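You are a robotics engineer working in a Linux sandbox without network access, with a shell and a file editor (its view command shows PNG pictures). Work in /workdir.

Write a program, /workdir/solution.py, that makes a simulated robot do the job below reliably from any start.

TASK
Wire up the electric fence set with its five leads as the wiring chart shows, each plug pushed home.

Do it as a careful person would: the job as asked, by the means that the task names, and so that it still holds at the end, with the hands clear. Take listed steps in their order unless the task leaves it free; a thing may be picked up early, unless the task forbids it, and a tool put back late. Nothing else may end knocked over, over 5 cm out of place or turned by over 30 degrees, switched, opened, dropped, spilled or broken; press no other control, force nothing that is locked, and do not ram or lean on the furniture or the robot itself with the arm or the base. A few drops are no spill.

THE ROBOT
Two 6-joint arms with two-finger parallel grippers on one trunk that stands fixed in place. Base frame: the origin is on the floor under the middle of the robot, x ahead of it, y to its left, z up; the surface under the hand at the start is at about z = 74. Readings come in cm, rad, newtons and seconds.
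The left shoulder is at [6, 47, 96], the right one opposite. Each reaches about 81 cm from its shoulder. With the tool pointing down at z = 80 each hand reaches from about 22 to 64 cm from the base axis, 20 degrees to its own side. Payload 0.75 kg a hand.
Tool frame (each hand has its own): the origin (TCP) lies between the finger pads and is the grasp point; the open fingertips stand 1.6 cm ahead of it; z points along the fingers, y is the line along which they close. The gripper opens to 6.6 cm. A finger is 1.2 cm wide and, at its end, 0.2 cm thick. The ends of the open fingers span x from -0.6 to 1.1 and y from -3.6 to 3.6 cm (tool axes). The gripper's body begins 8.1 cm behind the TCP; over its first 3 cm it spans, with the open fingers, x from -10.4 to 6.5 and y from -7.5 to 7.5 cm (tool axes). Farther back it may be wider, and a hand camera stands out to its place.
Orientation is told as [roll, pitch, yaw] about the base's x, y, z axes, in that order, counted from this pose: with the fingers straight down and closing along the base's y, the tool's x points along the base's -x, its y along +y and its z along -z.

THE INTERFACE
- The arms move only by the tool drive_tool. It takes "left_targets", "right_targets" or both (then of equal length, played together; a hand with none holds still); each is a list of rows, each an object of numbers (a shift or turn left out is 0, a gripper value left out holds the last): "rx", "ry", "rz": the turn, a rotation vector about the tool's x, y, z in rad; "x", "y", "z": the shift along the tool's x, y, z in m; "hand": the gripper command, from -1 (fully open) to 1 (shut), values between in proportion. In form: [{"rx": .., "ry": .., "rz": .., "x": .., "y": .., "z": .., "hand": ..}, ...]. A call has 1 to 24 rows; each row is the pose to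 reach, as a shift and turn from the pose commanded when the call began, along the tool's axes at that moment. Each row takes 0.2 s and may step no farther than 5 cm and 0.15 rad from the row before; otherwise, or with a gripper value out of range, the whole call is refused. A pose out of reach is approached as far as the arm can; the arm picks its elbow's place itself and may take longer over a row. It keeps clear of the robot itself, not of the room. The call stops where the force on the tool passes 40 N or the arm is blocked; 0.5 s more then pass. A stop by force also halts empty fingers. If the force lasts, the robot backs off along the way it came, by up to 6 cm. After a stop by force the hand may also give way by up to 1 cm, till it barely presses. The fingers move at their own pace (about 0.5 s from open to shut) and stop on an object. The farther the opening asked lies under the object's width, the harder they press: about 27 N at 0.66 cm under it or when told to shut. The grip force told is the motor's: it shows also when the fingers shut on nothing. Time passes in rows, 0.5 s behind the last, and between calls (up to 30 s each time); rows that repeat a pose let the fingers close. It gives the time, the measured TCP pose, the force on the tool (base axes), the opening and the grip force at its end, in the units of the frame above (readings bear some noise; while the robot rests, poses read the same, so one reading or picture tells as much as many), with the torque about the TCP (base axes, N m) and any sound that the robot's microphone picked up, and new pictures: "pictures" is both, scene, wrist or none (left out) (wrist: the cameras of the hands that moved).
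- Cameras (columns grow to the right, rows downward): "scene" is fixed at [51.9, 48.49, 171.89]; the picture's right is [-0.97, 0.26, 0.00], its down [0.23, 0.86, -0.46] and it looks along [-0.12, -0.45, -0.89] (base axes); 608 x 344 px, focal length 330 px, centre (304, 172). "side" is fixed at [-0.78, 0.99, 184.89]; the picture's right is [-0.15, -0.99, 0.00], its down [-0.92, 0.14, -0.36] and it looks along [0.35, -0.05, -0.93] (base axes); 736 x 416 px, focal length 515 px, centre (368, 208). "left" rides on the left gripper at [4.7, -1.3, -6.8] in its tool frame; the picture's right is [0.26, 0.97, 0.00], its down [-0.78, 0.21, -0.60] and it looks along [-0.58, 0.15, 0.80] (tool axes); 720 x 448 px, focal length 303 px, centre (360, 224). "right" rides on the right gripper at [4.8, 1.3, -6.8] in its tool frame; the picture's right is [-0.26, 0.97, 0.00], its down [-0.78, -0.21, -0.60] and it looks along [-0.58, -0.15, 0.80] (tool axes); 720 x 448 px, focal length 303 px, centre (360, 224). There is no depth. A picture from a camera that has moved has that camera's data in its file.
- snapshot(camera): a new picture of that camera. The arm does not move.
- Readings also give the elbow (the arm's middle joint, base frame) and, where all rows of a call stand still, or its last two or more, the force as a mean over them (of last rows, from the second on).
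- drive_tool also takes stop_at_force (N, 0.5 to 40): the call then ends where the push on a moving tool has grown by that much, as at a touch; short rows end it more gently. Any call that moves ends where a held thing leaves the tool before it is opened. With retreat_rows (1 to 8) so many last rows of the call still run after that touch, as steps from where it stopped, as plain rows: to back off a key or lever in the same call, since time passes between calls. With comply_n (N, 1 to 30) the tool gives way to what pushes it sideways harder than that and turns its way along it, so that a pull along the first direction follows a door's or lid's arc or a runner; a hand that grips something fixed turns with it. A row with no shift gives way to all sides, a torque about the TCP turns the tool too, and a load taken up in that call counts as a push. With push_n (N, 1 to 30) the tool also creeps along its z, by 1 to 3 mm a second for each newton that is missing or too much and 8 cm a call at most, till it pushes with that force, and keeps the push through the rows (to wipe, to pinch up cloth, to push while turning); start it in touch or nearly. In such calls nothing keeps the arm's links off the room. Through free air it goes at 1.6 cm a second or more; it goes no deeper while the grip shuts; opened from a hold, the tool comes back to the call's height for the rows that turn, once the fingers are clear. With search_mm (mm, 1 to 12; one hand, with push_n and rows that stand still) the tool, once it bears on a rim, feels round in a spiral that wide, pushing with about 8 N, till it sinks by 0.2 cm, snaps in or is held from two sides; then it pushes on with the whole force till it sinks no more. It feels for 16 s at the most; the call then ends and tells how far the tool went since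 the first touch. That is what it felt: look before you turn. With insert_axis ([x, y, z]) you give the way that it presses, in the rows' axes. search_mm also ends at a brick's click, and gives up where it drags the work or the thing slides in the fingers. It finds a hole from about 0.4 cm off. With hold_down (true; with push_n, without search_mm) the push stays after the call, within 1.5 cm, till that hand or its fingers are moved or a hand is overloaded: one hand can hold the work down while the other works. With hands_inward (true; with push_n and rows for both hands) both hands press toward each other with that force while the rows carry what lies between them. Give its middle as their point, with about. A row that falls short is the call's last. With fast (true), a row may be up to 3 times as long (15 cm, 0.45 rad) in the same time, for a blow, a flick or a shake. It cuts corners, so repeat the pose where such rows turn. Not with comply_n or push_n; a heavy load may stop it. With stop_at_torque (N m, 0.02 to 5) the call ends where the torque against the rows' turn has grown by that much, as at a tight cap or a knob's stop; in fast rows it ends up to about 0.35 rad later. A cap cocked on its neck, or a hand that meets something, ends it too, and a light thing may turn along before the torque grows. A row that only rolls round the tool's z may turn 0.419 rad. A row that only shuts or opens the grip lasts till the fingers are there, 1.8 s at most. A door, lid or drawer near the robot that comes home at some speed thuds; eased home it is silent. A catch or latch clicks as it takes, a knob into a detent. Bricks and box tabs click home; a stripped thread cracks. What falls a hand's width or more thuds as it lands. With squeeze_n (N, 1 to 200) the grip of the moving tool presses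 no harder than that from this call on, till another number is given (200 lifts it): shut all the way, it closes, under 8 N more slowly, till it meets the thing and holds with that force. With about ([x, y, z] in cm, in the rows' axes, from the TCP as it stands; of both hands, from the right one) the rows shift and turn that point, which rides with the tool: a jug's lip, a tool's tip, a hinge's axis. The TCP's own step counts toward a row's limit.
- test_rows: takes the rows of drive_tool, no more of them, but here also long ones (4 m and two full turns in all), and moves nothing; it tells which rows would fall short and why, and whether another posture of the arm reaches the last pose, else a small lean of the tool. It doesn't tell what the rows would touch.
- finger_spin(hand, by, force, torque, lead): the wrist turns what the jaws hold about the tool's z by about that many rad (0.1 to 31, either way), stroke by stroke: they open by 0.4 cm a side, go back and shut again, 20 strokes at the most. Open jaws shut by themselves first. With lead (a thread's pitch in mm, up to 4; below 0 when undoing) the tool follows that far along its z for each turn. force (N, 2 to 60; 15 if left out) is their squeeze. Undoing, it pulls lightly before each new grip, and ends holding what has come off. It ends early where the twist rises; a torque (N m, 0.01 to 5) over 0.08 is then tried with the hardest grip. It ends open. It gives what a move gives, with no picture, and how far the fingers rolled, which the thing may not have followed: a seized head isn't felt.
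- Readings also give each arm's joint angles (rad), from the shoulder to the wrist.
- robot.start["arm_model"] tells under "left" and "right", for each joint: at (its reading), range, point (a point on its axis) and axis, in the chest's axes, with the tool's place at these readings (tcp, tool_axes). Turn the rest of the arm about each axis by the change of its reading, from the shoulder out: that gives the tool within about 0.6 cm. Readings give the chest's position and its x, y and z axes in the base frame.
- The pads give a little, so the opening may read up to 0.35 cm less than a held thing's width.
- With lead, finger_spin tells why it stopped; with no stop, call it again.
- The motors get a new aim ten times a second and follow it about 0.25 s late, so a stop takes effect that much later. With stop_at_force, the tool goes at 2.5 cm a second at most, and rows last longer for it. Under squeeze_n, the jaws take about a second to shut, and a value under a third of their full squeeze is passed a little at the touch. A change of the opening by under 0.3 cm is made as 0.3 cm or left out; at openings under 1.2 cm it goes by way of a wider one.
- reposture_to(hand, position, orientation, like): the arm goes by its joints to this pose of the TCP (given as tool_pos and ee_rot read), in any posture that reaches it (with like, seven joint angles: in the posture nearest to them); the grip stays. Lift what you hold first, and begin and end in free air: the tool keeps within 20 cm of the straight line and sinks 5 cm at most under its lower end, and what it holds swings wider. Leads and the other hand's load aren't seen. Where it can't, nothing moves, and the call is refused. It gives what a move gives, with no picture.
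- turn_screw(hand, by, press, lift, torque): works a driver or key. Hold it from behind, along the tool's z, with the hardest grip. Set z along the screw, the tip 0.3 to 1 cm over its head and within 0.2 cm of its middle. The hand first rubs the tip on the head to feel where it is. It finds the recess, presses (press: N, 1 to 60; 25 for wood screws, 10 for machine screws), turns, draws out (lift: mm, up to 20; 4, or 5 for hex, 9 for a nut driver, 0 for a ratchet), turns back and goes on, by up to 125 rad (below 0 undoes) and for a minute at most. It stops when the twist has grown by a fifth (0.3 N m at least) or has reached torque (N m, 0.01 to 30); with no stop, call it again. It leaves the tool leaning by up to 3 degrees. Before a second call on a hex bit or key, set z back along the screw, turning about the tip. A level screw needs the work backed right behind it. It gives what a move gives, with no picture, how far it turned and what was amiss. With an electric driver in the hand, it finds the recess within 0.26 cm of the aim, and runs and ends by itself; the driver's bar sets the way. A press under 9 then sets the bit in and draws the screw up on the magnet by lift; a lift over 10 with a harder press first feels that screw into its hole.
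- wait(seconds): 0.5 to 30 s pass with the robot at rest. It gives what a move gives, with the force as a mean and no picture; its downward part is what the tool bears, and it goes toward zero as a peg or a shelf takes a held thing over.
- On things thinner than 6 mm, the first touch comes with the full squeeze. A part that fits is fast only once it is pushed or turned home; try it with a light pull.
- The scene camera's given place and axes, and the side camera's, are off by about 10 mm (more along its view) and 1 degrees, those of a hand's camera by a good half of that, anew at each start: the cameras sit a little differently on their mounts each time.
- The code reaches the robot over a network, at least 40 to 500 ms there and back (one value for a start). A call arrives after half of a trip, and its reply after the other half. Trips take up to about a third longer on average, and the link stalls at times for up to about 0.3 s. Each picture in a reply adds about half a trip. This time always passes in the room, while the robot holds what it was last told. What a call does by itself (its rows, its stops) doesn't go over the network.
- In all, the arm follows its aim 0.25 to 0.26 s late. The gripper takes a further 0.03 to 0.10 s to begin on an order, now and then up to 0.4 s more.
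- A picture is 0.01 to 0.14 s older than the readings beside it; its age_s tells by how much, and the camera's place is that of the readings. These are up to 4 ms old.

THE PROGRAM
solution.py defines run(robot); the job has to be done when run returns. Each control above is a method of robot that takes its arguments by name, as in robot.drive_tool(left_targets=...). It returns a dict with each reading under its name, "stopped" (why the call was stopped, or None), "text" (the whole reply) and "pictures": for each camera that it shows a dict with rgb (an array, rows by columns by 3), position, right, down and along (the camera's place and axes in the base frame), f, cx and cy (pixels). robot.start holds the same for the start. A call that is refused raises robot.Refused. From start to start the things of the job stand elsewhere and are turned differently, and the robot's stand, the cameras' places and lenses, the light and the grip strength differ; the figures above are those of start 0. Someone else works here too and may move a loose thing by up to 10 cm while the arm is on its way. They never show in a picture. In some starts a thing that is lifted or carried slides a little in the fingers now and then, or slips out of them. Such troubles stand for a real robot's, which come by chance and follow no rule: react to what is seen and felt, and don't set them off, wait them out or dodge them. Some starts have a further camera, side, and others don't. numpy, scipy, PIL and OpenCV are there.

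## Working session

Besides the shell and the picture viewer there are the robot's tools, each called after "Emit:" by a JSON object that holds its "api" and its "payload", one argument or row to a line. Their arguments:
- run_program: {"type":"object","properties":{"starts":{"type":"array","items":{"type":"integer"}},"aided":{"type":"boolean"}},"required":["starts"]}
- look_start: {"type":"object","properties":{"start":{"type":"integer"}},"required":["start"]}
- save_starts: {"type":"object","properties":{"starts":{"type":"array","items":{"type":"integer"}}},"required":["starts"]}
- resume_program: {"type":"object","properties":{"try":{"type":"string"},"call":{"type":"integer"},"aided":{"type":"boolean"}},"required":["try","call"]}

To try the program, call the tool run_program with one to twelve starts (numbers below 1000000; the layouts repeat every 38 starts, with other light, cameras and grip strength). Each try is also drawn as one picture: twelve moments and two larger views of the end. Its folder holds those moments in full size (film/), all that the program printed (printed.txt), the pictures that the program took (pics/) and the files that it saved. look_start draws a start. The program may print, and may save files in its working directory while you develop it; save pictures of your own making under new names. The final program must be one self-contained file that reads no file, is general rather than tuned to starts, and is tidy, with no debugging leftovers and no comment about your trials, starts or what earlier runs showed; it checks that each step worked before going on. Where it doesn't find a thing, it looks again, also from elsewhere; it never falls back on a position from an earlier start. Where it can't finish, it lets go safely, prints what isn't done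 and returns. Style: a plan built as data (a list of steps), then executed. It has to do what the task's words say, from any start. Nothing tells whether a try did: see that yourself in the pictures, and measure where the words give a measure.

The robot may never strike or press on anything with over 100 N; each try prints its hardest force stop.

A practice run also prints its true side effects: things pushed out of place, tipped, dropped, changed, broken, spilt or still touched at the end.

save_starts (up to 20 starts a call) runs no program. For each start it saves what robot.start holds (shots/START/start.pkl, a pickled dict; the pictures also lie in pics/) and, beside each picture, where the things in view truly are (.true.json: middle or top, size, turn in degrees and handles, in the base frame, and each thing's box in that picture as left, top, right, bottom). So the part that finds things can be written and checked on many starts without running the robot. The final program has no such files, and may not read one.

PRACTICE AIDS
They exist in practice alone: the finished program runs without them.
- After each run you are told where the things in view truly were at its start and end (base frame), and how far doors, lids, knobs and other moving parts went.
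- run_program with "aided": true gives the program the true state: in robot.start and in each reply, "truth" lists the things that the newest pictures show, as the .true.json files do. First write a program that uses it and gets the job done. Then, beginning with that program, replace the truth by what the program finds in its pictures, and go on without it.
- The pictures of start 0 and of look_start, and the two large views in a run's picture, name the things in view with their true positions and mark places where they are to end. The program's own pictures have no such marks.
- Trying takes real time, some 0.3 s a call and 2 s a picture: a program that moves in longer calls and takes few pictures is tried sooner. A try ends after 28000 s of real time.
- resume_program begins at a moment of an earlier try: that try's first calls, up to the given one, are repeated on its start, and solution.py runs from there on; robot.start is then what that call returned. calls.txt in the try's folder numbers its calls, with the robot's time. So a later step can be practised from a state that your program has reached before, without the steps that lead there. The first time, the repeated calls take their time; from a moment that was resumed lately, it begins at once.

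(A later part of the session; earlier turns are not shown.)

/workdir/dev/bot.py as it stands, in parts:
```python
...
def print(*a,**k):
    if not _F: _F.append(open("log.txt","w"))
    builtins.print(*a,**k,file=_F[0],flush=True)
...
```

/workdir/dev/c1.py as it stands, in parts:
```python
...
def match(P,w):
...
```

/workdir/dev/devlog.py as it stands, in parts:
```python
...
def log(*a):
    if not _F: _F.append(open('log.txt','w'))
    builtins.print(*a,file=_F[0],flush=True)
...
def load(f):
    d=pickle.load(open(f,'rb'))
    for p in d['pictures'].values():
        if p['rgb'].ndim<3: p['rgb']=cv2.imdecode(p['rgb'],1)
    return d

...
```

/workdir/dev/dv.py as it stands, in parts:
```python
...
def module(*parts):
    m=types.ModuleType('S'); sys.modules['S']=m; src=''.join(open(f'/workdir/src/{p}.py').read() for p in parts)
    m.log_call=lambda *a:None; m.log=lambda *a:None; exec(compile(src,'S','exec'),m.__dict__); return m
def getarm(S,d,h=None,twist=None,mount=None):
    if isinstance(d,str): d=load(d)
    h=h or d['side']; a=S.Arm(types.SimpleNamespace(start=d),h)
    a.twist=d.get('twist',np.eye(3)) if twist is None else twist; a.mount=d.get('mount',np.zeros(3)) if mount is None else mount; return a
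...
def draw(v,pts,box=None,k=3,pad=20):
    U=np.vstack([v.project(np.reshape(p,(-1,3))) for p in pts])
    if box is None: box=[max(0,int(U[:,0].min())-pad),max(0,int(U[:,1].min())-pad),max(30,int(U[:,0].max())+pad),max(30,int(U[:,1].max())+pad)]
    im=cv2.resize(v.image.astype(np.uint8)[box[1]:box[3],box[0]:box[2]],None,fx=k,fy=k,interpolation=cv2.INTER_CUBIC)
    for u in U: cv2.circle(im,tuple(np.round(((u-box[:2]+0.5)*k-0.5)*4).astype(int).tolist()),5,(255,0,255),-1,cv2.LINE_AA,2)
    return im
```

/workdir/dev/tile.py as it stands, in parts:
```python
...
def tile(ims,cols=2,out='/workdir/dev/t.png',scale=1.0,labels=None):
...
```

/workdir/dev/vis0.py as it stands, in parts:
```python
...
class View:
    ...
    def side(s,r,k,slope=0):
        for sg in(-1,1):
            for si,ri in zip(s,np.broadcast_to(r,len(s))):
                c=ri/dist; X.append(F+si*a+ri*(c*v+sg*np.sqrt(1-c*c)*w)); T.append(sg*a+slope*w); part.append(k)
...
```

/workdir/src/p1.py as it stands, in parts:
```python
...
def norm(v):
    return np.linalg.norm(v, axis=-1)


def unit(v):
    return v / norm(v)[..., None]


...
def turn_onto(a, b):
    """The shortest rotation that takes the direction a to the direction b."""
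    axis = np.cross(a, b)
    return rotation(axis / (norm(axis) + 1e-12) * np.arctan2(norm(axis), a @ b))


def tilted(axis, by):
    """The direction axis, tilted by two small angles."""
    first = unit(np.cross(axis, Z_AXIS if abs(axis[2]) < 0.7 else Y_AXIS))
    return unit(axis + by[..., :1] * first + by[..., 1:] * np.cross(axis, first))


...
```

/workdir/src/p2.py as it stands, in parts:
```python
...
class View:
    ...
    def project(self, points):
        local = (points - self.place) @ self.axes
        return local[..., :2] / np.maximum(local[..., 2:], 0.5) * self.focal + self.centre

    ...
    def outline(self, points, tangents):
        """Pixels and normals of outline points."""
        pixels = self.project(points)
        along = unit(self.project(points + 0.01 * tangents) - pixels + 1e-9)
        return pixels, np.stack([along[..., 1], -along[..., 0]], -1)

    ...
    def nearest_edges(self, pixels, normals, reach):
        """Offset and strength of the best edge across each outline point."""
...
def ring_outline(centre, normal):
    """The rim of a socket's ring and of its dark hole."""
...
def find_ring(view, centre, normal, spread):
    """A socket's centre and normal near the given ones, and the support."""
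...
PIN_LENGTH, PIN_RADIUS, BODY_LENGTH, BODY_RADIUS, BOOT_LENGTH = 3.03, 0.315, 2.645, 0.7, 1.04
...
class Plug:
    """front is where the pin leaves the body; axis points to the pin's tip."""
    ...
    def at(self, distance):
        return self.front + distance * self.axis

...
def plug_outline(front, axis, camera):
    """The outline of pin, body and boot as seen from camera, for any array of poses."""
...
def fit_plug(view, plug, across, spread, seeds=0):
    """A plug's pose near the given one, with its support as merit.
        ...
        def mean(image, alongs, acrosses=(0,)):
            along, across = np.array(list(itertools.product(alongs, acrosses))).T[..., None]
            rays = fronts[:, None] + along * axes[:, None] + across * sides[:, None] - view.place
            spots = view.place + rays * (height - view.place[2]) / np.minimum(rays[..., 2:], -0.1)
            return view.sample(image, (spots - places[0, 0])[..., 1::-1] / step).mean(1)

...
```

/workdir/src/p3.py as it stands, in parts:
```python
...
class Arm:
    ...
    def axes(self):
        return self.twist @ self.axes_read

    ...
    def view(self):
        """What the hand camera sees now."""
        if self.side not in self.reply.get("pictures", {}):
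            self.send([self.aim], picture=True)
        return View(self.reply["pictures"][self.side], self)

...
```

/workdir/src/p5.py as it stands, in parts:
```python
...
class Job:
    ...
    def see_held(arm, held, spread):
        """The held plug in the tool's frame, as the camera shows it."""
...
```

```bash
cd /workdir/dev; cat > g1.py <<'E'
from dv import *
import re,os
S=module('p1','p2','p3','p4','p5')
def events(run):
    out=[];n=0;held=None;ring=None
    for l in open(f'../runs/{run}/log.txt'):
        m=re.match(r'  \[(\d+)\]',l)
        if m: n=int(m[1]); continue
        m=re.match(r'   held \[(.*?)\].*angle (\S+) skew (\S+)',l)
        if m:
            a,k=np.radians([float(m[2]),float(m[3])]); held=S.Plug(np.array(m[1].split(),float),S.unit(np.array([np.sin(a),k,np.cos(a)])))
        m=re.match(r'   ring \[(.*?)\]',l)
        if m: ring=np.array(m[1].split(),float)
        if 'last look' in l: out.append(('last',n,held,ring,l.strip()))
        if 'entry' in l: out.append(('entry',n+1,held,ring,l.strip()))
    return out
if __name__=='__main__':
  ims=[];labs=[]
  for run in sys.argv[1:]:
    for kind,n,held,ring,l in events(run):
        f=f'../runs/{run}/d/{n:04d}.pkl'
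        if not os.path.exists(f): continue
        a=getarm(S,f); v=a.view()
        h=S.Job.see_held(a,held,(0.1,0.1,0.05,0.1,0.02)); c,nn,s=S.find_ring(v,ring,S.Z_AXIS,(0.2,0.2,0.2))
        back=S.unit(a.axes[:,2]*[1,1,0]); side=np.cross(S.Z_AXIS,back); F=np.array([back,side,S.Z_AXIS])
        tip=a.place+a.axes@h.tip
        print(run,a.side[0],n,l,'| tip-hole mm',F@(tip-c)*10,'axis',np.degrees(F@a.axes@h.axis)[:2],'ring moved',F@(c-ring)*10,'%.2f %.2f'%(h.merit,s))
        u=v.project(c); x0=int(u[0])-60
        ims.append(draw(v,[S.plug_outline(a.place+a.axes@h.front,a.axes@h.axis,v.place)[0][::2],S.ring_outline(c,nn)[0][::2]],box=[x0,0,x0+120,110],k=2.6)); labs.append(f'{n} {l[:18]}')
  tile(ims[:20],4,labels=labs)
E
python g1.py 022_start0 022_start2
```

```text
022_start0 l 46 last look [ 0.    0.03 -0.01] 0.88 | tip-hole mm [-0.   -0.15  3.66] axis [0.01 0.54] ring moved [ 0.03  0.32 -0.08] 0.65 0.88
022_start0 l 55 entry 0 depth 0.21 | tip-hole mm [ 2.49 -1.49 -1.8 ] axis [-0.7   1.18] ring moved [-0.09  0.44 -0.34] 0.61 0.71
022_start0 l 60 last look [-0.09  0.09 -0.03] 0.94 | tip-hole mm [-1.23 -1.72  6.14] axis [ 0.11 -0.54] ring moved [-0.89  0.81 -0.16] 0.64 0.94
022_start0 l 72 entry 1 depth 0.80 | tip-hole mm [ 5.25  0.78 -7.3 ] axis [5.5  0.96] ring moved [-0.5   1.13 -0.49] 0.55 0.66
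022_start0 l 121 last look [-0.01  0.06 -0.  ] 0.69 | tip-hole mm [-0.58  0.71 -0.26] axis [-0.39  0.57] ring moved [0.12 0.59 0.15] 0.68 0.69
022_start0 l 133 entry 0 depth 0.12 | tip-hole mm [-5.4  -1.8  -0.75] axis [-5.65  1.59] ring moved [ 0.41  0.93 -0.51] 0.62 0.56
022_start0 l 138 last look [-0.05  0.08 -0.07] 0.94 | tip-hole mm [ 0.16 -1.01  8.51] axis [ 0.22 -0.98] ring moved [-0.53  0.69 -0.77] 0.67 0.94
022_start0 l 151 entry 1 depth 0.77 | tip-hole mm [ 4.68  0.5  -6.48] axis [9.88 0.46] ring moved [-0.22  0.92 -1.26] 0.58 0.57
022_start0 r 178 last look [0.02 0.04 0.01] 0.49 | tip-hole mm [ 0.1  -0.15  6.28] axis [ 0.03 -0.37] ring moved [0.57 0.57 0.14] 0.65 0.49
022_start0 r 188 entry 0 depth 0.67 | tip-hole mm [ 2.12 -0.51 -6.96] axis [ 0.29 -0.75] ring moved [ 0.02  0.66 -0.11] 0.49 0.34
022_start0 l 402 last look [-0.03  0.08  0.  ] 0.75 | tip-hole mm [-0.51 -0.76  1.03] axis [-0.48 -0.18] ring moved [-0.39  0.74  0.02] 0.70 0.75
022_start0 l 410 entry 0 depth 0.20 | tip-hole mm [-0.39 -0.64 -1.56] axis [ 0.44 -0.23] ring moved [-0.31  1.03 -0.65] 0.64 0.57
022_start0 l 415 last look [-0.02  0.08 -0.02] 0.94 | tip-hole mm [-1.6  -1.31  6.26] axis [ 0.33 -0.86] ring moved [-0.19  0.93 -0.08] 0.69 0.94
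022_start0 l 426 entry 1 depth 0.28 | tip-hole mm [ 3.4  -0.73 -2.42] axis [ 2.55 -0.24] ring moved [-0.15  1.06 -0.31] 0.68 0.65
022_start0 l 431 last look [-0.03  0.08 -0.01] 0.78 | tip-hole mm [ 2.09 -1.95  9.79] axis [ 0.14 -0.88] ring moved [-0.26  0.66 -0.12] 0.69 0.78
022_start0 l 442 entry 2 depth 0.68 | tip-hole mm [ 4.98  0.69 -6.47] axis [4.43 0.45] ring moved [-0.51  0.99 -0.38] 0.60 0.61
022_start0 r 686 last look [ 0.03  0.03 -0.01] 0.78 | tip-hole mm [1.23 1.57 6.59] axis [0.13 0.33] ring moved [ 0.46  0.32 -0.05] 0.66 0.78
022_start0 r 699 entry 0 depth 0.64 | tip-hole mm [ 3.01 -0.82 -7.21] axis [ 3.83 -1.53] ring moved [0.72 0.55 0.16] 0.58 0.66
022_start0 r 732 last look [0.06 0.05 0.02] 0.86 | tip-hole mm [-0.52 -0.76  3.99] axis [ 0.04 -0.16] ring moved [0.59 0.55 0.3 ] 0.66 0.86
022_start0 r 744 entry 0 depth 0.24 | tip-hole mm [ 2.4   1.43 -2.11] axis [ 2.15 -0.52] ring moved [0.64 0.69 0.17] 0.61 0.65
022_start0 r 749 last look [0.02 0.01 0.03] 0.88 | tip-hole mm [-1.97  0.25  5.06] axis [0.28 0.28] ring moved [0.1  0.37 0.17] 0.67 0.88
022_start0 r 757 entry 1 depth -0.09 | tip-hole mm [-1.93 -0.57  0.47] axis [0.28 0.37] ring moved [ 0.68  0.48 -0.15] 0.67 0.67
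022_start0 r 762 last look [0.07 0.06 0.02] 0.88 | tip-hole mm [-0.44 -0.34  4.68] axis [-0.05  0.38] ring moved [0.99 0.45 0.27] 0.65 0.88
022_start0 r 772 entry 2 depth 0.68 | tip-hole mm [ 3.43 -0.69 -6.83] axis [ 2.4  -0.52] ring moved [ 0.95  0.43 -0.24] 0.58 0.62
022_start0 r 796 last look [0.02 0.02 0.  ] 0.82 | tip-hole mm [-0.94  0.05  4.82] axis [-0.18  0.05] ring moved [0.27 0.51 0.02] 0.69 0.82
022_start0 r 806 entry 0 depth 0.67 | tip-hole mm [ 4.05 -0.75 -6.39] axis [ 4.22 -1.52] ring moved [0.48 0.82 0.04] 0.59 0.61
022_start2 r 44 last look [-0.02  0.02  0.02] 0.49 | tip-hole mm [ 2.05 -0.2   5.21] axis [ 0.37 -0.11] ring moved [-0.51  0.3   0.25] 0.49 0.49
022_start2 r 59 entry 0 depth 0.61 | tip-hole mm [ 9.06 -1.45 -4.71] axis [12.65 -2.91] ring moved [-0.99  0.22  0.13] 0.42 0.33
022_start2 r 249 last look [ 0.   -0.03  0.06] 0.87 | tip-hole mm [ 0.18 -0.57  2.5 ] axis [-0.09 -0.07] ring moved [-0.04 -0.18  0.47] 0.54 0.87
022_start2 l 271 last look [ 0.07 -0.07 -0.02] 0.88 | tip-hole mm [-0.1   1.22  3.74] axis [-0.05  0.12] ring moved [ 0.79 -0.95 -0.34] 0.71 0.88
022_start2 l 283 entry 0 depth 0.32 | tip-hole mm [ 5.01  0.96 -3.02] axis [6.68 1.39] ring moved [ 0.85 -0.39 -0.17] 0.65 0.64
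022_start2 l 507 last look [ 0.11 -0.06 -0.02] 0.93 | tip-hole mm [ 0.18 -0.84  5.76] axis [-0.03 -0.23] ring moved [ 1.27 -0.73 -0.22] 0.60 0.93
022_start2 l 518 entry 0 depth 0.86 | tip-hole mm [ 7.38  1.09 -8.74] axis [7.51 1.44] ring moved [ 1.35 -0.64 -0.05] 0.51 0.66
022_start2 r 748 last look [0.04 0.02 0.07] 0.19 | tip-hole mm [-0.54  1.03  1.63] axis [-0.87  0.42] ring moved [ 1.86 -0.59  1.63] 0.45 0.23
022_start2 r 760 entry 0 depth 0.75 | tip-hole mm [-2.35 -2.91 -7.37] axis [-0.37 -0.27] ring moved [3.94 2.69 0.62] 0.47 0.23
022_start2 r 802 last look [ 0.03 -0.03 -0.01] 0.88 | tip-hole mm [-1.16  0.9   3.96] axis [-0.24 -0.35] ring moved [ 0.39 -0.12 -0.12] 0.56 0.88
022_start2 r 812 entry 0 depth 0.86 | tip-hole mm [ 0.54 -0.23 -9.36] axis [-1.75 -0.77] ring moved [ 0.85  0.51 -0.15] 0.44 0.66
022_start2 r 839 last look [ 0.01 -0.08 -0.06] 0.89 | tip-hole mm [-1.35  0.64  4.47] axis [0.2  0.41] ring moved [ 0.31 -1.09 -0.63] 0.53 0.89
022_start2 r 849 entry 0 depth 0.73 | tip-hole mm [ 5.09 -1.06 -7.11] axis [ 4.44 -0.67] ring moved [-0.04 -1.09 -0.83] 0.47 0.65
```

View /workdir/dev/t.png

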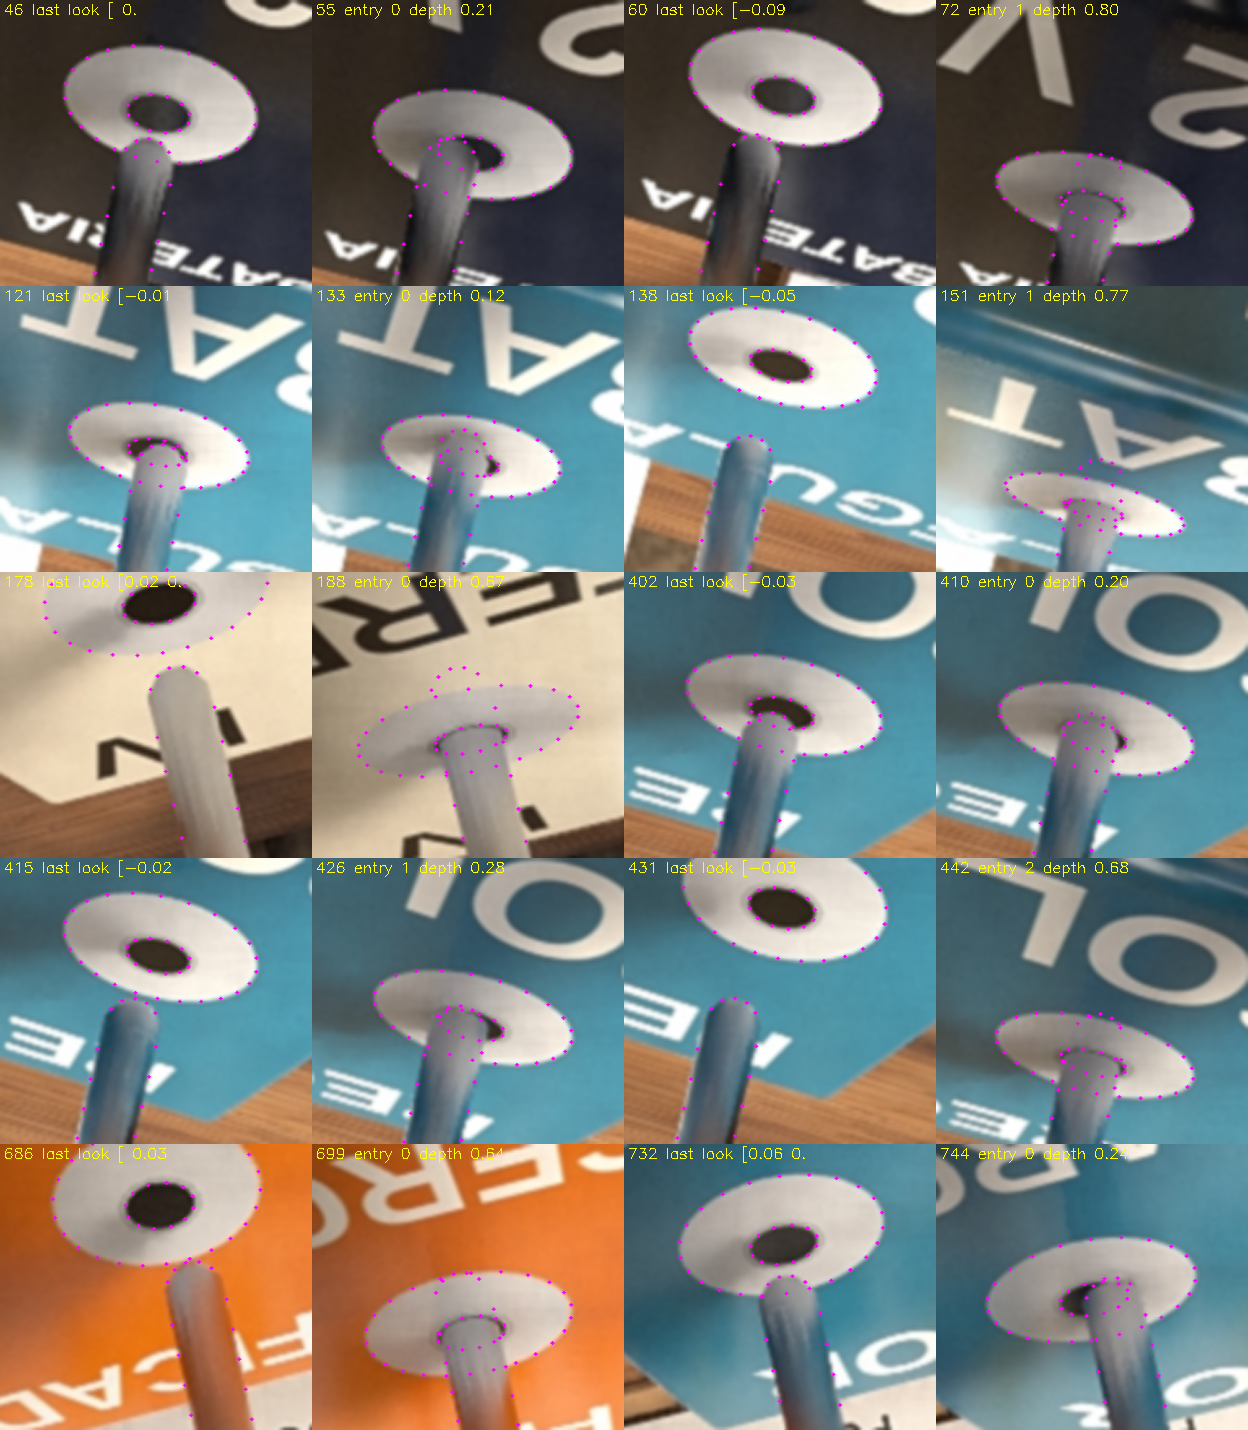

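```bash
cd /workdir/dev; cat > g2.py <<'E'
from g1 import *
d=load('../runs/022_start0/d/0046.pkl'); 
for t in d['truth']: print(t)
ROW=S.ROW
for run,s0 in (('022_start0',None),('022_start2',None)):
    for kind,n,held,ring,l in events(run):
        f=f'../runs/{run}/d/{n:04d}.pkl'
        if not os.path.exists(f): continue
        d=load(f); a=getarm(S,d); v=a.view()
        h=S.Job.see_held(a,held,(0.1,0.1,0.05,0.1,0.02)); c,nn,s=S.find_ring(v,ring,S.Z_AXIS,(0.2,0.2,0.2))
        mid=a.place+a.axes@h.at(-0.33)
        T=[t for t in d['truth'] if 'plug' in t['name']]
        t=min(T,key=lambda t:np.linalg.norm(np.array(t['centre'])-mid))
        print(run[-6:],a.side[0],n,l[:18].ljust(18),'est mid-ring',mid-c,'true',t['centre'],'yaw',t.get('yaw'),'tilt',t.get('tilt'),'ring',c,'est axis',np.degrees(a.axes@h.axis)[:2])
E
python g2.py
```

```text
{'name': 'yellow lead', 'centre': [39.0, 19.0, 74.3], 'corners': [[37.1, 4.5, 74.7], [41.0, 33.5, 74.7], [41.0, 33.5, 74.7], [37.1, 4.5, 74.7]], 'top_z': 74.7}
{'name': 'yellow jack plug', 'centre': [41.3, 36.5, 74.7], 'size': [1.4, 1.4, 6.6], 'yaw': 173.0, 'tilt': 90, 'foot_top_z': [74.0, 75.4]}
{'name': 'yellow jack plug', 'centre': [36.7, 1.5, 74.7], 'size': [1.4, 1.4, 6.6], 'yaw': 172.0, 'tilt': 90, 'foot_top_z': [74.0, 75.4]}
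{'name': 'blue lead', 'centre': [47.7, 8.0, 83.7], 'corners': [[42.2, -1.1, 75.2], [50.2, 16.1, 89.3], [49.8, 16.8, 87.1], [42.2, -1.1, 75.2]], 'top_z': 90.4}
{'name': 'blue jack plug', 'centre': [49.8, 16.9, 84.0], 'size': [1.4, 1.4, 6.6], 'yaw': -73.0, 'tilt': 1, 'foot_top_z': [80.7, 87.3]}
{'name': 'blue jack plug', 'centre': [40.4, -3.7, 74.7], 'size': [1.4, 1.4, 6.6], 'yaw': 137.0, 'tilt': 82, 'foot_top_z': [73.3, 76.2]}
{'name': 'black lead', 'centre': [29.2, -7.1, 74.3], 'corners': [[29.3, -18.2, 74.7], [29.1, 4.0, 74.7], [29.1, 4.0, 74.7], [29.3, -18.2, 74.7]], 'top_z': 74.7}
{'name': 'black jack plug', 'centre': [29.1, 7.1, 74.7], 'size': [1.4, 1.4, 6.6], 'yaw': -180.0, 'tilt': 90, 'foot_top_z': [74.0, 75.4]}
{'name': 'black jack plug', 'centre': [29.3, -21.3, 74.7], 'size': [1.4, 1.4, 6.6], 'yaw': -180.0, 'tilt': 90, 'foot_top_z': [74.0, 75.4]}
{'name': 'red lead', 'centre': [25.7, -21.3, 74.3], 'corners': [[28.1, -35.6, 74.7], [28.1, -35.6, 74.7], [23.3, -6.8, 74.7], [23.3, -6.8, 74.7]], 'top_z': 74.7}
{'name': 'red jack plug', 'centre': [22.8, -3.8, 74.7], 'size': [1.4, 1.4, 6.6], 'yaw': -171.0, 'tilt': 90, 'foot_top_z': [74.0, 75.4]}
{'name': 'red jack plug', 'centre': [28.6, -38.7, 74.7], 'size': [1.4, 1.4, 6.6], 'yaw': -171.0, 'tilt': 90, 'foot_top_z': [74.0, 75.4]}
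{'name': 'green lead', 'centre': [42.4, -37.1, 74.3], 'corners': [[42.6, -51.7, 74.7], [42.6, -51.7, 74.7], [42.1, -22.5, 74.7], [42.1, -22.5, 74.7]], 'top_z': 74.7}
{'name': 'green jack plug', 'centre': [42.1, -19.4, 74.7], 'size': [1.4, 1.4, 6.6], 'yaw': -179.0, 'tilt': 90, 'foot_top_z': [74.0, 75.4]}
{'name': 'green jack plug', 'centre': [42.7, -54.8, 74.7], 'size': [1.4, 1.4, 6.6], 'yaw': -179.0, 'tilt': 90, 'foot_top_z': [74.0, 75.4]}
start0 l 46 last look [ 0.     est mid-ring [-0.   -0.05  3.73] true [49.8, 16.9, 84.0] yaw -73.0 tilt 1 ring [49.37 16.62 79.91] est axis [0.01 0.54]
start0 l 55 entry 0 depth 0.21 est mid-ring [ 0.29 -0.22  3.18] true [50.1, 16.7, 83.4] yaw -74.0 tilt 1 ring [49.36 16.63 79.89] est axis [-0.7   1.18]
start0 l 60 last look [-0.09   est mid-ring [-0.13 -0.14  3.97] true [49.6, 16.8, 84.2] yaw -75.0 tilt 1 ring [49.3  16.65 79.88] est axis [ 0.1  -0.54]
start0 l 72 entry 1 depth 0.80 est mid-ring [0.2  0.02 2.61] true [49.9, 16.9, 82.8] yaw -75.0 tilt 1 ring [49.34 16.68 79.85] est axis [5.51 0.89]
start0 l 121 last look [-0.01   est mid-ring [-0.04  0.04  3.33] true [49.7, 1.0, 83.6] yaw 46.0 tilt 1 ring [49.5   0.53 79.96] est axis [-0.41  0.56]
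start0 l 133 entry 0 depth 0.12 est mid-ring [-0.21 -0.27  3.27] true [49.6, 0.7, 83.5] yaw 46.0 tilt 3 ring [49.53  0.56 79.89] est axis [-5.66  1.54]
start0 l 138 last look [-0.05   est mid-ring [ 0.   -0.04  4.21] true [49.7, 0.9, 84.4] yaw 47.0 tilt 3 ring [49.46  0.57 79.87] est axis [ 0.21 -0.99]
start0 l 151 entry 1 depth 0.77 est mid-ring [-0.11  0.02  2.66] true [49.7, 1.0, 82.8] yaw 46.0 tilt 7 ring [49.49  0.59 79.82] est axis [9.88 0.32]
start0 r 178 last look [0.02 0. est mid-ring [0.01 0.01 3.99] true [49.8, -42.5, 84.2] yaw 101.0 tilt 2 ring [ 49.83 -42.39  80.36] est axis [ 0.03 -0.37]
start0 r 188 entry 0 depth 0.67 est mid-ring [ 0.19 -0.01  2.66] true [49.9, -42.5, 82.9] yaw 100.0 tilt 2 ring [ 49.77 -42.38  80.34] est axis [ 0.29 -0.75]
start0 l 402 last look [-0.03   est mid-ring [-0.02 -0.07  3.46] true [49.7, 6.1, 83.7] yaw 97.0 tilt 1 ring [49.37  5.79 79.93] est axis [-0.48 -0.18]
start0 l 410 entry 0 depth 0.20 est mid-ring [-0.07 -0.05  3.2 ] true [49.7, 6.1, 83.4] yaw 97.0 tilt 2 ring [49.38  5.82 79.87] est axis [ 0.43 -0.23]
start0 l 415 last look [-0.02   est mid-ring [-0.18 -0.08  3.99] true [49.6, 6.1, 84.2] yaw 97.0 tilt 2 ring [49.37  5.81 79.9 ] est axis [ 0.32 -0.86]
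start0 l 426 entry 1 depth 0.28 est mid-ring [ 0.19 -0.06  3.11] true [49.9, 6.1, 83.3] yaw 97.0 tilt 2 ring [49.38  5.83 79.88] est axis [ 2.55 -0.29]
start0 l 431 last look [-0.03   est mid-ring [ 0.2  -0.15  4.34] true [50.0, 6.0, 84.6] yaw 97.0 tilt 1 ring [49.41  5.81 79.92] est axis [ 0.13 -0.88]
start0 l 442 entry 2 depth 0.68 est mid-ring [0.24 0.04 2.7 ] true [49.9, 6.2, 82.9] yaw 97.0 tilt 1 ring [49.39  5.84 79.89] est axis [4.44 0.39]
start0 r 686 last look [ 0.03   est mid-ring [0.11 0.14 4.02] true [49.8, -19.8, 84.3] yaw -106.0 tilt 2 ring [ 49.9  -20.01  80.48] est axis [0.12 0.33]
start0 r 699 entry 0 depth 0.64 est mid-ring [0.08 0.01 2.63] true [49.8, -20.0, 82.9] yaw -104.0 tilt 4 ring [ 49.92 -19.98  80.5 ] est axis [ 3.85 -1.48]
start0 r 732 last look [0.06 0. est mid-ring [-0.05 -0.07  3.76] true [49.7, -4.3, 84.0] yaw -88.0 tilt 2 ring [49.88 -4.25 80.45] est axis [ 0.04 -0.16]
start0 r 744 entry 0 depth 0.24 est mid-ring [0.11 0.18 3.15] true [49.8, -4.0, 83.4] yaw -86.0 tilt 3 ring [49.88 -4.23 80.44] est axis [ 2.16 -0.49]
start0 r 749 last look [0.02 0. est mid-ring [-0.21  0.    3.87] true [49.5, -4.2, 84.1] yaw -86.0 tilt 2 ring [49.84 -4.24 80.47] est axis [0.27 0.28]
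start0 r 757 entry 1 depth -0.0 est mid-ring [-0.21 -0.09  3.41] true [49.5, -4.3, 83.7] yaw -85.0 tilt 2 ring [49.9  -4.23 80.43] est axis [0.27 0.38]
start0 r 762 last look [0.07 0. est mid-ring [-0.04 -0.06  3.83] true [49.7, -4.2, 84.1] yaw -86.0 tilt 1 ring [49.89 -4.22 80.48] est axis [-0.07  0.38]
start0 r 772 entry 2 depth 0.68 est mid-ring [ 0.2  -0.03  2.67] true [49.9, -4.2, 82.9] yaw -85.0 tilt 1 ring [49.88 -4.22 80.43] est axis [ 2.42 -0.44]
start0 r 796 last look [0.02 0. est mid-ring [-0.08  0.    3.84] true [49.6, -13.3, 84.1] yaw 109.0 tilt 1 ring [ 49.87 -13.3   80.47] est axis [-0.18  0.05]
start0 r 806 entry 0 depth 0.67 est mid-ring [0.16 0.02 2.71] true [49.9, -13.3, 82.9] yaw 110.0 tilt 3 ring [ 49.89 -13.27  80.47] est axis [ 4.23 -1.49]
start2 r 44 last look [-0.02   est mid-ring [ 0.18 -0.01  3.88] true [49.8, -42.4, 84.2] yaw 89.0 tilt 3 ring [ 49.87 -42.65  80.48] est axis [ 0.37 -0.11]
start2 r 59 entry 0 depth 0.61 est mid-ring [0.17 0.02 2.8 ] true [49.7, -42.4, 83.0] yaw 88.0 tilt 5 ring [ 49.82 -42.66  80.47] est axis [12.59 -3.13]
start2 r 249 last look [ 0.   - est mid-ring [ 0.02 -0.05  3.61] true [49.7, -25.7, 83.8] yaw -84.0 tilt 1 ring [ 49.73 -25.89  80.43] est axis [-0.09 -0.07]
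start2 l 271 last look [ 0.07 - est mid-ring [-0.01  0.12  3.73] true [49.8, 27.6, 84.0] yaw -104.0 tilt 1 ring [50.15 28.19 80.24] est axis [-0.05  0.12]
start2 l 283 entry 0 depth 0.32 est mid-ring [0.11 0.01 3.03] true [49.8, 27.5, 83.2] yaw -104.0 tilt 3 ring [50.15 28.25 80.25] est axis [6.68 1.36]
start2 l 507 last look [ 0.11 - est mid-ring [ 0.02 -0.07  3.94] true [49.8, 16.9, 84.2] yaw -98.0 tilt 1 ring [50.19 17.62 80.24] est axis [-0.03 -0.23]
start2 l 518 entry 0 depth 0.86 est mid-ring [0.3  0.02 2.46] true [50.0, 16.9, 82.7] yaw -99.0 tilt 1 ring [50.19 17.63 80.25] est axis [7.52 1.39]
start2 r 748 last look [0.04 0. est mid-ring [-0.    0.08  3.52] true [50.6, -36.8, 85.4] yaw 95.0 tilt 3 ring [ 51.   -37.22  82.06] est axis [-0.87  0.42]
start2 r 760 entry 0 depth 0.75 est mid-ring [-0.22 -0.27  2.62] true [50.6, -36.9, 84.4] yaw 95.0 tilt 3 ring [ 51.21 -36.9   81.96] est axis [-0.37 -0.26]
start2 r 802 last look [ 0.03 - est mid-ring [-0.1   0.11  3.76] true [49.6, -19.9, 84.0] yaw -82.0 tilt 1 ring [ 49.74 -20.29  80.43] est axis [-0.24 -0.35]
start2 r 812 entry 0 depth 0.86 est mid-ring [0.16 0.02 2.42] true [49.9, -19.9, 82.7] yaw -81.0 tilt 2 ring [ 49.79 -20.23  80.43] est axis [-1.75 -0.76]
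start2 r 839 last look [ 0.01 - est mid-ring [-0.15  0.04  3.81] true [49.4, -13.2, 84.1] yaw 88.0 tilt 3 ring [ 49.51 -12.98  80.02] est axis [0.2  0.41]
start2 r 849 entry 0 depth 0.73 est mid-ring [ 0.25 -0.07  2.64] true [49.8, -13.3, 82.9] yaw 89.0 tilt 4 ring [ 49.48 -12.98  80.  ] est axis [ 4.44 -0.63]
```

```bash
cd /workdir/dev; cat > g3.py <<'E'
from g1 import *
import pickle
data=[]
for run in ('022_start0','022_start2'):
    s0=np.array([50,27.5,80.2])
    n=0;held=None;ring=None;last=None
    for l in open(f'../runs/{run}/log.txt'):
        m=re.match(r'  \[(\d+)\]',l)
        if m: n=int(m[1]); continue
        m=re.match(r'   held \[(.*?)\].*angle (\S+) skew (\S+)',l)
        if m:
            a,k=np.radians([float(m[2]),float(m[3])]); held=S.Plug(np.array(m[1].split(),float),S.unit(np.array([np.sin(a),k,np.cos(a)])))
        m=re.match(r'   ring \[(.*?)\]',l)
        if m: ring=np.array(m[1].split(),float)
        if m or 'last look' in l:
            d=load(f'../runs/{run}/d/{n:04d}.pkl'); a=getarm(S,d)
            mid=a.place+a.axes@held.at(-0.3)
            t=min([t for t in d['truth'] if 'plug' in t['name']],key=lambda t:np.linalg.norm(np.array(t['centre'])-mid))
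            lead=[u for u in d['truth'] if u['name']==t['name'].split()[0]+' lead'][0]
            c=np.array(lead['corners']); e=c[np.argmin(np.linalg.norm(c-(np.array(t['centre'])+[0,0,3.1]),axis=1))]
            if np.linalg.norm(e-np.array(t['centre'])-[0,0,3.1])>0.6: e=None
            socks=s0-np.outer(S.ROW,[0,1,0]); sock=socks[np.argmin(abs(socks[:,1]-ring[1]))]
            if abs(ring[2]-80.2)>1: continue
            data.append(dict(run=run,n=n,held=held.__dict__,ring=ring,mid=np.array(t['centre'])-sock,end=None if e is None else e-sock,tilt=t['tilt'],kind='last' if not m else 'ring',colour=t['name'].split()[0],sock=int(np.argmin(abs(socks[:,1]-ring[1])))))
pickle.dump(data,open('cal.pkl','wb')); print(len(data),sum(d['end'] is not None for d in data))
E
python g3.py; cat > g4.py <<'E'
from g1 import *
data=pickle.load(open('cal.pkl','rb'))
for d in data: d['arm']=getarm(S,f"../runs/{d['run']}/d/{d['n']:04d}.pkl"); d['view']=d['arm'].view()
def test(verbose=False,**kw):
    S.__dict__.update(kw); R=[]
    for d in data:
        a,v=d['arm'],d['view']; h=S.Plug(**d['held'])
        guess=S.Plug(a.place+a.axes@h.front,a.axes@h.axis)
        p=S.fit_plug(v,guess,np.cross(a.axes[:,1],guess.axis),(0.3,0.3,0.3,0.1,0.03),0)
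        c,nn,s=S.find_ring(v,d['ring'],S.Z_AXIS,(0.3,0.3,0.3))
        L=S.turn_onto(nn,S.Z_AXIS)
        mid=L@(p.at(S.PIN_LENGTH-3.3)-c); end=L@(p.at(S.PIN_LENGTH-6.4)-c)
        R.append(np.r_[mid-d['mid'],np.nan*end if d['end'] is None else end-d['end'],p.merit,s,((p.front-a.place)@a.axes)[1]*(1 if a.side=='left' else -1)])
        if verbose: print(d['run'][-1],a.side[0],d['n'],d['kind'],d['colour'][:3],d['sock'],R[-1],d['tilt'])
    R=np.array(R); print(kw,'\n mean',np.round(np.nanmean(R,0),3).tolist(),'\n std ',np.round(np.nanstd(R,0),3).tolist())
if __name__=='__main__':
    test(True)
    test(PIN_LENGTH=3.0,BODY_LENGTH=2.6,BOOT_LENGTH=1.0,BODY_RADIUS=0.69,PIN_RADIUS=0.31)
    test(PIN_LENGTH=2.97,BODY_LENGTH=2.6,BOOT_LENGTH=1.0,BODY_RADIUS=0.68,PIN_RADIUS=0.305)
E
python g4.py
```

```text
51 29
0 l 43 ring blu 1 [ 0.27  0.17 -0.17  0.38  0.26 -0.17  0.7   0.84  0.05] 3
0 l 44 ring blu 1 [ 0.15  0.15 -0.08  0.24  0.16 -0.08  0.63  0.84  0.08] 1
0 l 46 last blu 1 [ 0.19  0.05 -0.13  0.18  0.12 -0.13  0.65  0.88  0.04] 1
0 l 58 ring blu 1 [ 0.2   0.1  -0.07  0.19  0.1  -0.07  0.61  0.96  0.05] 1
0 l 60 last blu 1 [ 0.25  0.05 -0.09  0.22  0.08 -0.09  0.64  0.94  0.03] 1
0 l 118 ring blu 3 [ 0.3   0.21 -0.06   nan   nan   nan  0.66  0.94 -0.01] 1
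0 l 119 ring blu 3 [ 0.21  0.1  -0.06   nan   nan   nan  0.63  0.9  -0.  ] 1
0 l 121 last blu 3 [ 0.24  0.04 -0.12   nan   nan   nan  0.68  0.69 -0.  ] 1
0 l 136 ring blu 3 [ 0.26  0.15 -0.13   nan   nan   nan  0.61  0.94  0.07] 3
0 l 138 last blu 3 [ 0.28  0.05 -0.05   nan   nan   nan  0.67  0.94  0.06] 3
0 r 175 ring gre 9 [ 0.23  0.15 -0.12   nan   nan   nan  0.66  0.49  0.06] 3
0 r 176 ring gre 9 [ 0.28 -0.   -0.15   nan   nan   nan  0.66  0.45  0.04] 1
0 r 178 last gre 9 [ 0.18  0.02 -0.07   nan   nan   nan  0.65  0.49  0.04] 2
0 l 399 ring yel 2 [ 0.42  0.24 -0.11   nan   nan   nan  0.72  0.94  0.04] 2
0 l 400 ring yel 2 [ 0.21  0.16 -0.08   nan   nan   nan  0.68  0.89  0.03] 1
0 l 402 last yel 2 [ 0.25  0.03 -0.1    nan   nan   nan  0.7   0.75  0.03] 1
0 l 413 ring yel 2 [ 0.26  0.15 -0.09   nan   nan   nan  0.67  0.96  0.04] 1
0 l 415 last yel 2 [ 0.2   0.03 -0.07   nan   nan   nan  0.69  0.94  0.05] 2
0 l 429 ring yel 2 [ 0.26  0.16 -0.08   nan   nan   nan  0.67  0.93  0.02] 1
0 l 431 last yel 2 [ 0.2   0.06 -0.12   nan   nan   nan  0.69  0.78  0.04] 1
0 r 683 ring red 6 [ 0.34  0.09 -0.11  0.39  0.03 -0.12  0.68  0.75  0.05] 3
0 r 684 ring red 6 [ 0.32 -0.02 -0.1   0.4   0.01 -0.1   0.7   0.81  0.07] 2
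0 r 686 last red 6 [ 0.3  -0.07 -0.13  0.27 -0.08 -0.13  0.66  0.78  0.04] 2
0 r 729 ring bla 4 [ 0.37  0.07 -0.14  0.52  0.05 -0.15  0.66  0.73  0.04] 4
0 r 730 ring bla 4 [ 0.35 -0.01 -0.14  0.46  0.   -0.14  0.63  0.78  0.06] 2
0 r 732 last bla 4 [ 0.24  0.03 -0.1   0.33 -0.07 -0.1   0.66  0.86  0.02] 2
0 r 747 ring bla 4 [ 0.31 -0.02 -0.14  0.41 -0.03 -0.14  0.67  0.88  0.04] 2
0 r 749 last bla 4 [ 0.27  0.02 -0.09  0.34 -0.09 -0.09  0.67  0.88  0.05] 2
0 r 760 ring bla 4 [ 0.33  0.04 -0.12  0.38  0.01 -0.12  0.68  0.73  0.05] 2
0 r 762 last bla 4 [ 0.25 -0.06 -0.13  0.35 -0.08 -0.13  0.64  0.88  0.02] 1
0 r 793 ring bla 5 [ 0.36  0.11 -0.14  0.47  0.08 -0.14  0.71  0.81  0.05] 3
0 r 794 ring bla 5 [ 0.31  0.07 -0.07  0.29  0.16 -0.57  0.69  0.84  0.02] 2
0 r 796 last bla 5 [ 0.3   0.   -0.12   nan   nan   nan  0.69  0.82  0.04] 1
2 r 41 ring gre 9 [ 0.39 -0.05 -0.12   nan   nan   nan  0.52  0.4   0.1 ] 2
2 r 42 ring gre 9 [ 0.4  -0.06 -0.17   nan   nan   nan  0.49  0.44  0.09] 2
2 r 44 last gre 9 [ 0.18 -0.08 -0.13   nan   nan   nan  0.47  0.49  0.03] 3
2 r 246 ring gre 7 [ 0.37 -0.01 -0.07  0.4  -0.04 -0.07  0.58  0.75  0.04] 1
2 r 247 ring gre 7 [ 0.29 -0.09 -0.01  0.4  -0.09 -0.01  0.57  0.92  0.03] 1
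2 r 249 last gre 7 [ 0.32 -0.06 -0.05  0.32 -0.07 -0.05  0.54  0.87  0.04] 1
2 l 268 ring yel 0 [ 0.44 -0.27 -0.15  0.52 -0.21 -0.16  0.72  0.93  0.03] 3
2 l 269 ring yel 0 [ 0.29 -0.07 -0.09  0.4  -0.06 -0.09  0.68  0.94  0.04] 1
2 l 271 last yel 0 [ 0.18  0.   -0.12  0.27 -0.01 -0.12  0.7   0.87  0.03] 1
2 l 504 ring blu 1 [ 0.52 -0.23 -0.19  0.63 -0.19 -0.2   0.67  0.95  0.02] 3
2 l 505 ring blu 1 [ 0.28 -0.01 -0.12  0.34  0.02 -0.12  0.6   0.88  0.01] 1
2 l 507 last blu 1 [ 0.21  0.01 -0.12  0.2  -0.   -0.12  0.6   0.93  0.04] 1
2 r 799 ring red 6 [ 0.42 -0.06 -0.1   0.5  -0.11 -0.1   0.58  0.77  0.02] 2
2 r 800 ring red 6 [ 0.27 -0.02 -0.12  0.37 -0.12 -0.12  0.56  0.83  0.06] 2
2 r 802 last red 6 [ 0.28  0.02 -0.1   0.38 -0.06 -0.1   0.56  0.88  0.03] 1
2 r 836 ring bla 5 [ 0.45 -0.14 -0.2    nan   nan   nan  0.53  0.69  0.09] 5
2 r 837 ring bla 5 [ 0.44 -0.16 -0.25   nan   nan   nan  0.52  0.82  0.1 ] 3
2 r 839 last bla 5 [ 0.47 -0.08 -0.15   nan   nan   nan  0.53  0.89  0.12] 3
{} 
 mean [0.295, 0.018, -0.113, 0.364, -0.007, -0.129, 0.636, 0.81, 0.044] 
 std  [0.085, 0.103, 0.041, 0.105, 0.104, 0.091, 0.062, 0.147, 0.025]
{'PIN_LENGTH': 3.0, 'BODY_LENGTH': 2.6, 'BOOT_LENGTH': 1.0, 'BODY_RADIUS': 0.69, 'PIN_RADIUS': 0.31} 
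 mean [0.162, 0.024, -0.06, 0.206, 0.005, -0.073, 0.636, 0.81, 0.021] 
 std  [0.085, 0.095, 0.04, 0.108, 0.097, 0.091, 0.063, 0.147, 0.023]
{'PIN_LENGTH': 2.97, 'BODY_LENGTH': 2.6, 'BOOT_LENGTH': 1.0, 'BODY_RADIUS': 0.68, 'PIN_RADIUS': 0.305} 
 mean [0.129, 0.025, -0.034, 0.196, 0.004, -0.045, 0.642, 0.81, 0.016] 
 std  [0.086, 0.096, 0.04, 0.106, 0.097, 0.091, 0.062, 0.147, 0.023]
```

```bash
cd /workdir/dev; cat > g5.py <<'E'
from g4 import *
# mean signed edge offsets per outline part after the pose fit, and the joint shape fit
S.__dict__.update(PIN_LENGTH=3.0,BODY_LENGTH=2.6,BOOT_LENGTH=1.0,BODY_RADIUS=0.69,PIN_RADIUS=0.31)
names=['PIN_LENGTH','BODY_LENGTH','BODY_RADIUS','PIN_RADIUS']
for it in range(3):
  H=np.zeros((4,4)); g=np.zeros(4); OFF=[]; W=[]
  for d in data:
    a,v=d['arm'],d['view']; h=S.Plug(**d['held'])
    guess=S.Plug(a.place+a.axes@h.front,a.axes@h.axis)
    p=S.fit_plug(v,guess,np.cross(a.axes[:,1],guess.axis),(0.3,0.3,0.3,0.1,0.03),0)
    def pts(x):
        old={k:S.__dict__[k] for k in names}
        for k,dx in zip(names,x[5:]): S.__dict__[k]+=dx
        r=S.plug_outline(p.front+x[:3],S.tilted(p.axis,x[3:5]),v.place); S.__dict__.update(old); return r
    P,T=pts(np.zeros(9)); px,nr=v.outline(P,T); off,st=v.nearest_edges(px,nr,1.5)
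    J=np.array([((v.project(pts(1e-4*e)[0])-px)*nr).sum(1)/1e-4 for e in np.eye(9)]).T
    w=st**2/(st**2+100)/(1+(off/0.4)**2)**2
    A=J.T@(w[:,None]*J)+np.diag([1,1,1,10,10,0,0,0,0]); b=J.T@(w*off)
    K=A[5:,:5]@np.linalg.inv(A[:5,:5]); H+=A[5:,5:]-K@A[:5,5:]; g+=b[5:]-K@b[:5]
    OFF.append(off); W.append(w)
  OFF,W=np.array(OFF),np.array(W)
  step=np.linalg.solve(H+np.diag([1e7,0,0,0]),g)
  for k,dx in zip(names,step): S.__dict__[k]+=dx
  print({k:round(S.__dict__[k],4) for k in names})
m=(OFF*W).sum(0)/(W.sum(0)+1e-6)
for nm,sl in (('pinL',slice(0,16)),('bodyL',slice(16,32)),('bootL',slice(32,37)),('pinR',slice(37,53)),('bodyR',slice(53,69)),('bootR',slice(69,74)),('front',slice(74,84)),('rear',slice(84,94)),('tip',slice(94,104))):
    print(nm,m[sl],'w',W.mean(0)[sl].mean().round(2))
OFF=[];W=[]
for d in data:
    v=d['view']; c,nn,s=S.find_ring(v,d['ring'],S.Z_AXIS,(0.3,0.3,0.3))
    px,nr=v.outline(*S.ring_outline(c,nn)); off,st=v.nearest_edges(px,nr,1.5)
    out=np.sign(((px-v.project(c))*nr).sum(1)); OFF.append(off*out); W.append(st**2/(st**2+100)/(1+(off/0.4)**2)**2)
OFF,W=np.array(OFF),np.array(W); m=(OFF*W).sum(0)/(W.sum(0)+1e-6); print('ring',m[:48]); print('hole',m[48:])
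d=data[20]; a,v=d['arm'],d['view']; h=S.Plug(**d['held']); ims=[]
for d in (data[20],data[13],data[23],data[33]):
    a,v=d['arm'],d['view']; h=S.Plug(**d['held']); guess=S.Plug(a.place+a.axes@h.front,a.axes@h.axis)
    p=S.fit_plug(v,guess,np.cross(a.axes[:,1],guess.axis),(0.3,0.3,0.3,0.1,0.03),0)
    ims.append(draw(v,[S.plug_outline(p.front,p.axis,v.place)[0]],k=3.2))
tile(ims,4)
E
python g5.py
```

```text
{'PIN_LENGTH': np.float64(3.0), 'BODY_LENGTH': np.float64(2.5951), 'BODY_RADIUS': np.float64(0.6884), 'PIN_RADIUS': np.float64(0.3099)}
{'PIN_LENGTH': np.float64(3.0), 'BODY_LENGTH': np.float64(2.5924), 'BODY_RADIUS': np.float64(0.6875), 'PIN_RADIUS': np.float64(0.3099)}
{'PIN_LENGTH': np.float64(3.0), 'BODY_LENGTH': np.float64(2.5901), 'BODY_RADIUS': np.float64(0.6869), 'PIN_RADIUS': np.float64(0.3098)}
pinL [ 0.03  0.11  0.03 -0.05  0.06  0.11  0.01 -0.11 -0.04 -0.02 -0.02 -0.06 -0.03 -0.03  0.    0.04] w 0.49
bodyL [-0.06 -0.09  0.06  0.11  0.04 -0.02 -0.    0.    0.08  0.13  0.04  0.01 -0.04 -0.02 -0.   -0.02] w 0.33
bootL [-0.06 -0.01  0.01  0.05  0.11] w 0.69
pinR [-0.   -0.04 -0.11 -0.04 -0.04 -0.05 -0.03  0.01 -0.    0.05 -0.01  0.05  0.03  0.02 -0.04  0.03] w 0.51
bodyR [-0.   -0.01 -0.02 -0.02  0.05  0.03 -0.01 -0.07  0.   -0.01  0.02 -0.04 -0.05 -0.05  0.03  0.02] w 0.34
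bootR [ 0.04 -0.03  0.05 -0.04 -0.02] w 0.3
front [-0.12 -0.04 -0.05 -0.02  0.08 -0.    0.08  0.02 -0.02  0.04] w 0.66
rear [ 0.05  0.07 -0.01 -0.09 -0.12 -0.01 -0.    0.03  0.08  0.19] w 0.43
tip [ 0.03 -0.09  0.04  0.1   0.03 -0.06  0.02 -0.02 -0.13 -0.02] w 0.61
ring [ 0.04  0.05  0.03  0.04 -0.   -0.01  0.05 -0.03 -0.01  0.02  0.03  0.09  0.05  0.02  0.01  0.02 -0.08 -0.04 -0.02 -0.07 -0.03  0.01 -0.    0.01  0.   -0.03  0.01 -0.03 -0.04 -0.04 -0.04 -0.01 -0.05
 -0.   -0.01  0.04  0.03  0.04  0.03  0.02  0.   -0.02  0.01  0.01  0.01  0.04  0.02  0.06]
hole [ 0.06 -0.06 -0.09 -0.13 -0.16 -0.13 -0.09 -0.11 -0.05  0.    0.03  0.03  0.12  0.04 -0.   -0.03 -0.06 -0.06 -0.05 -0.09 -0.1  -0.06 -0.05 -0.02]
```

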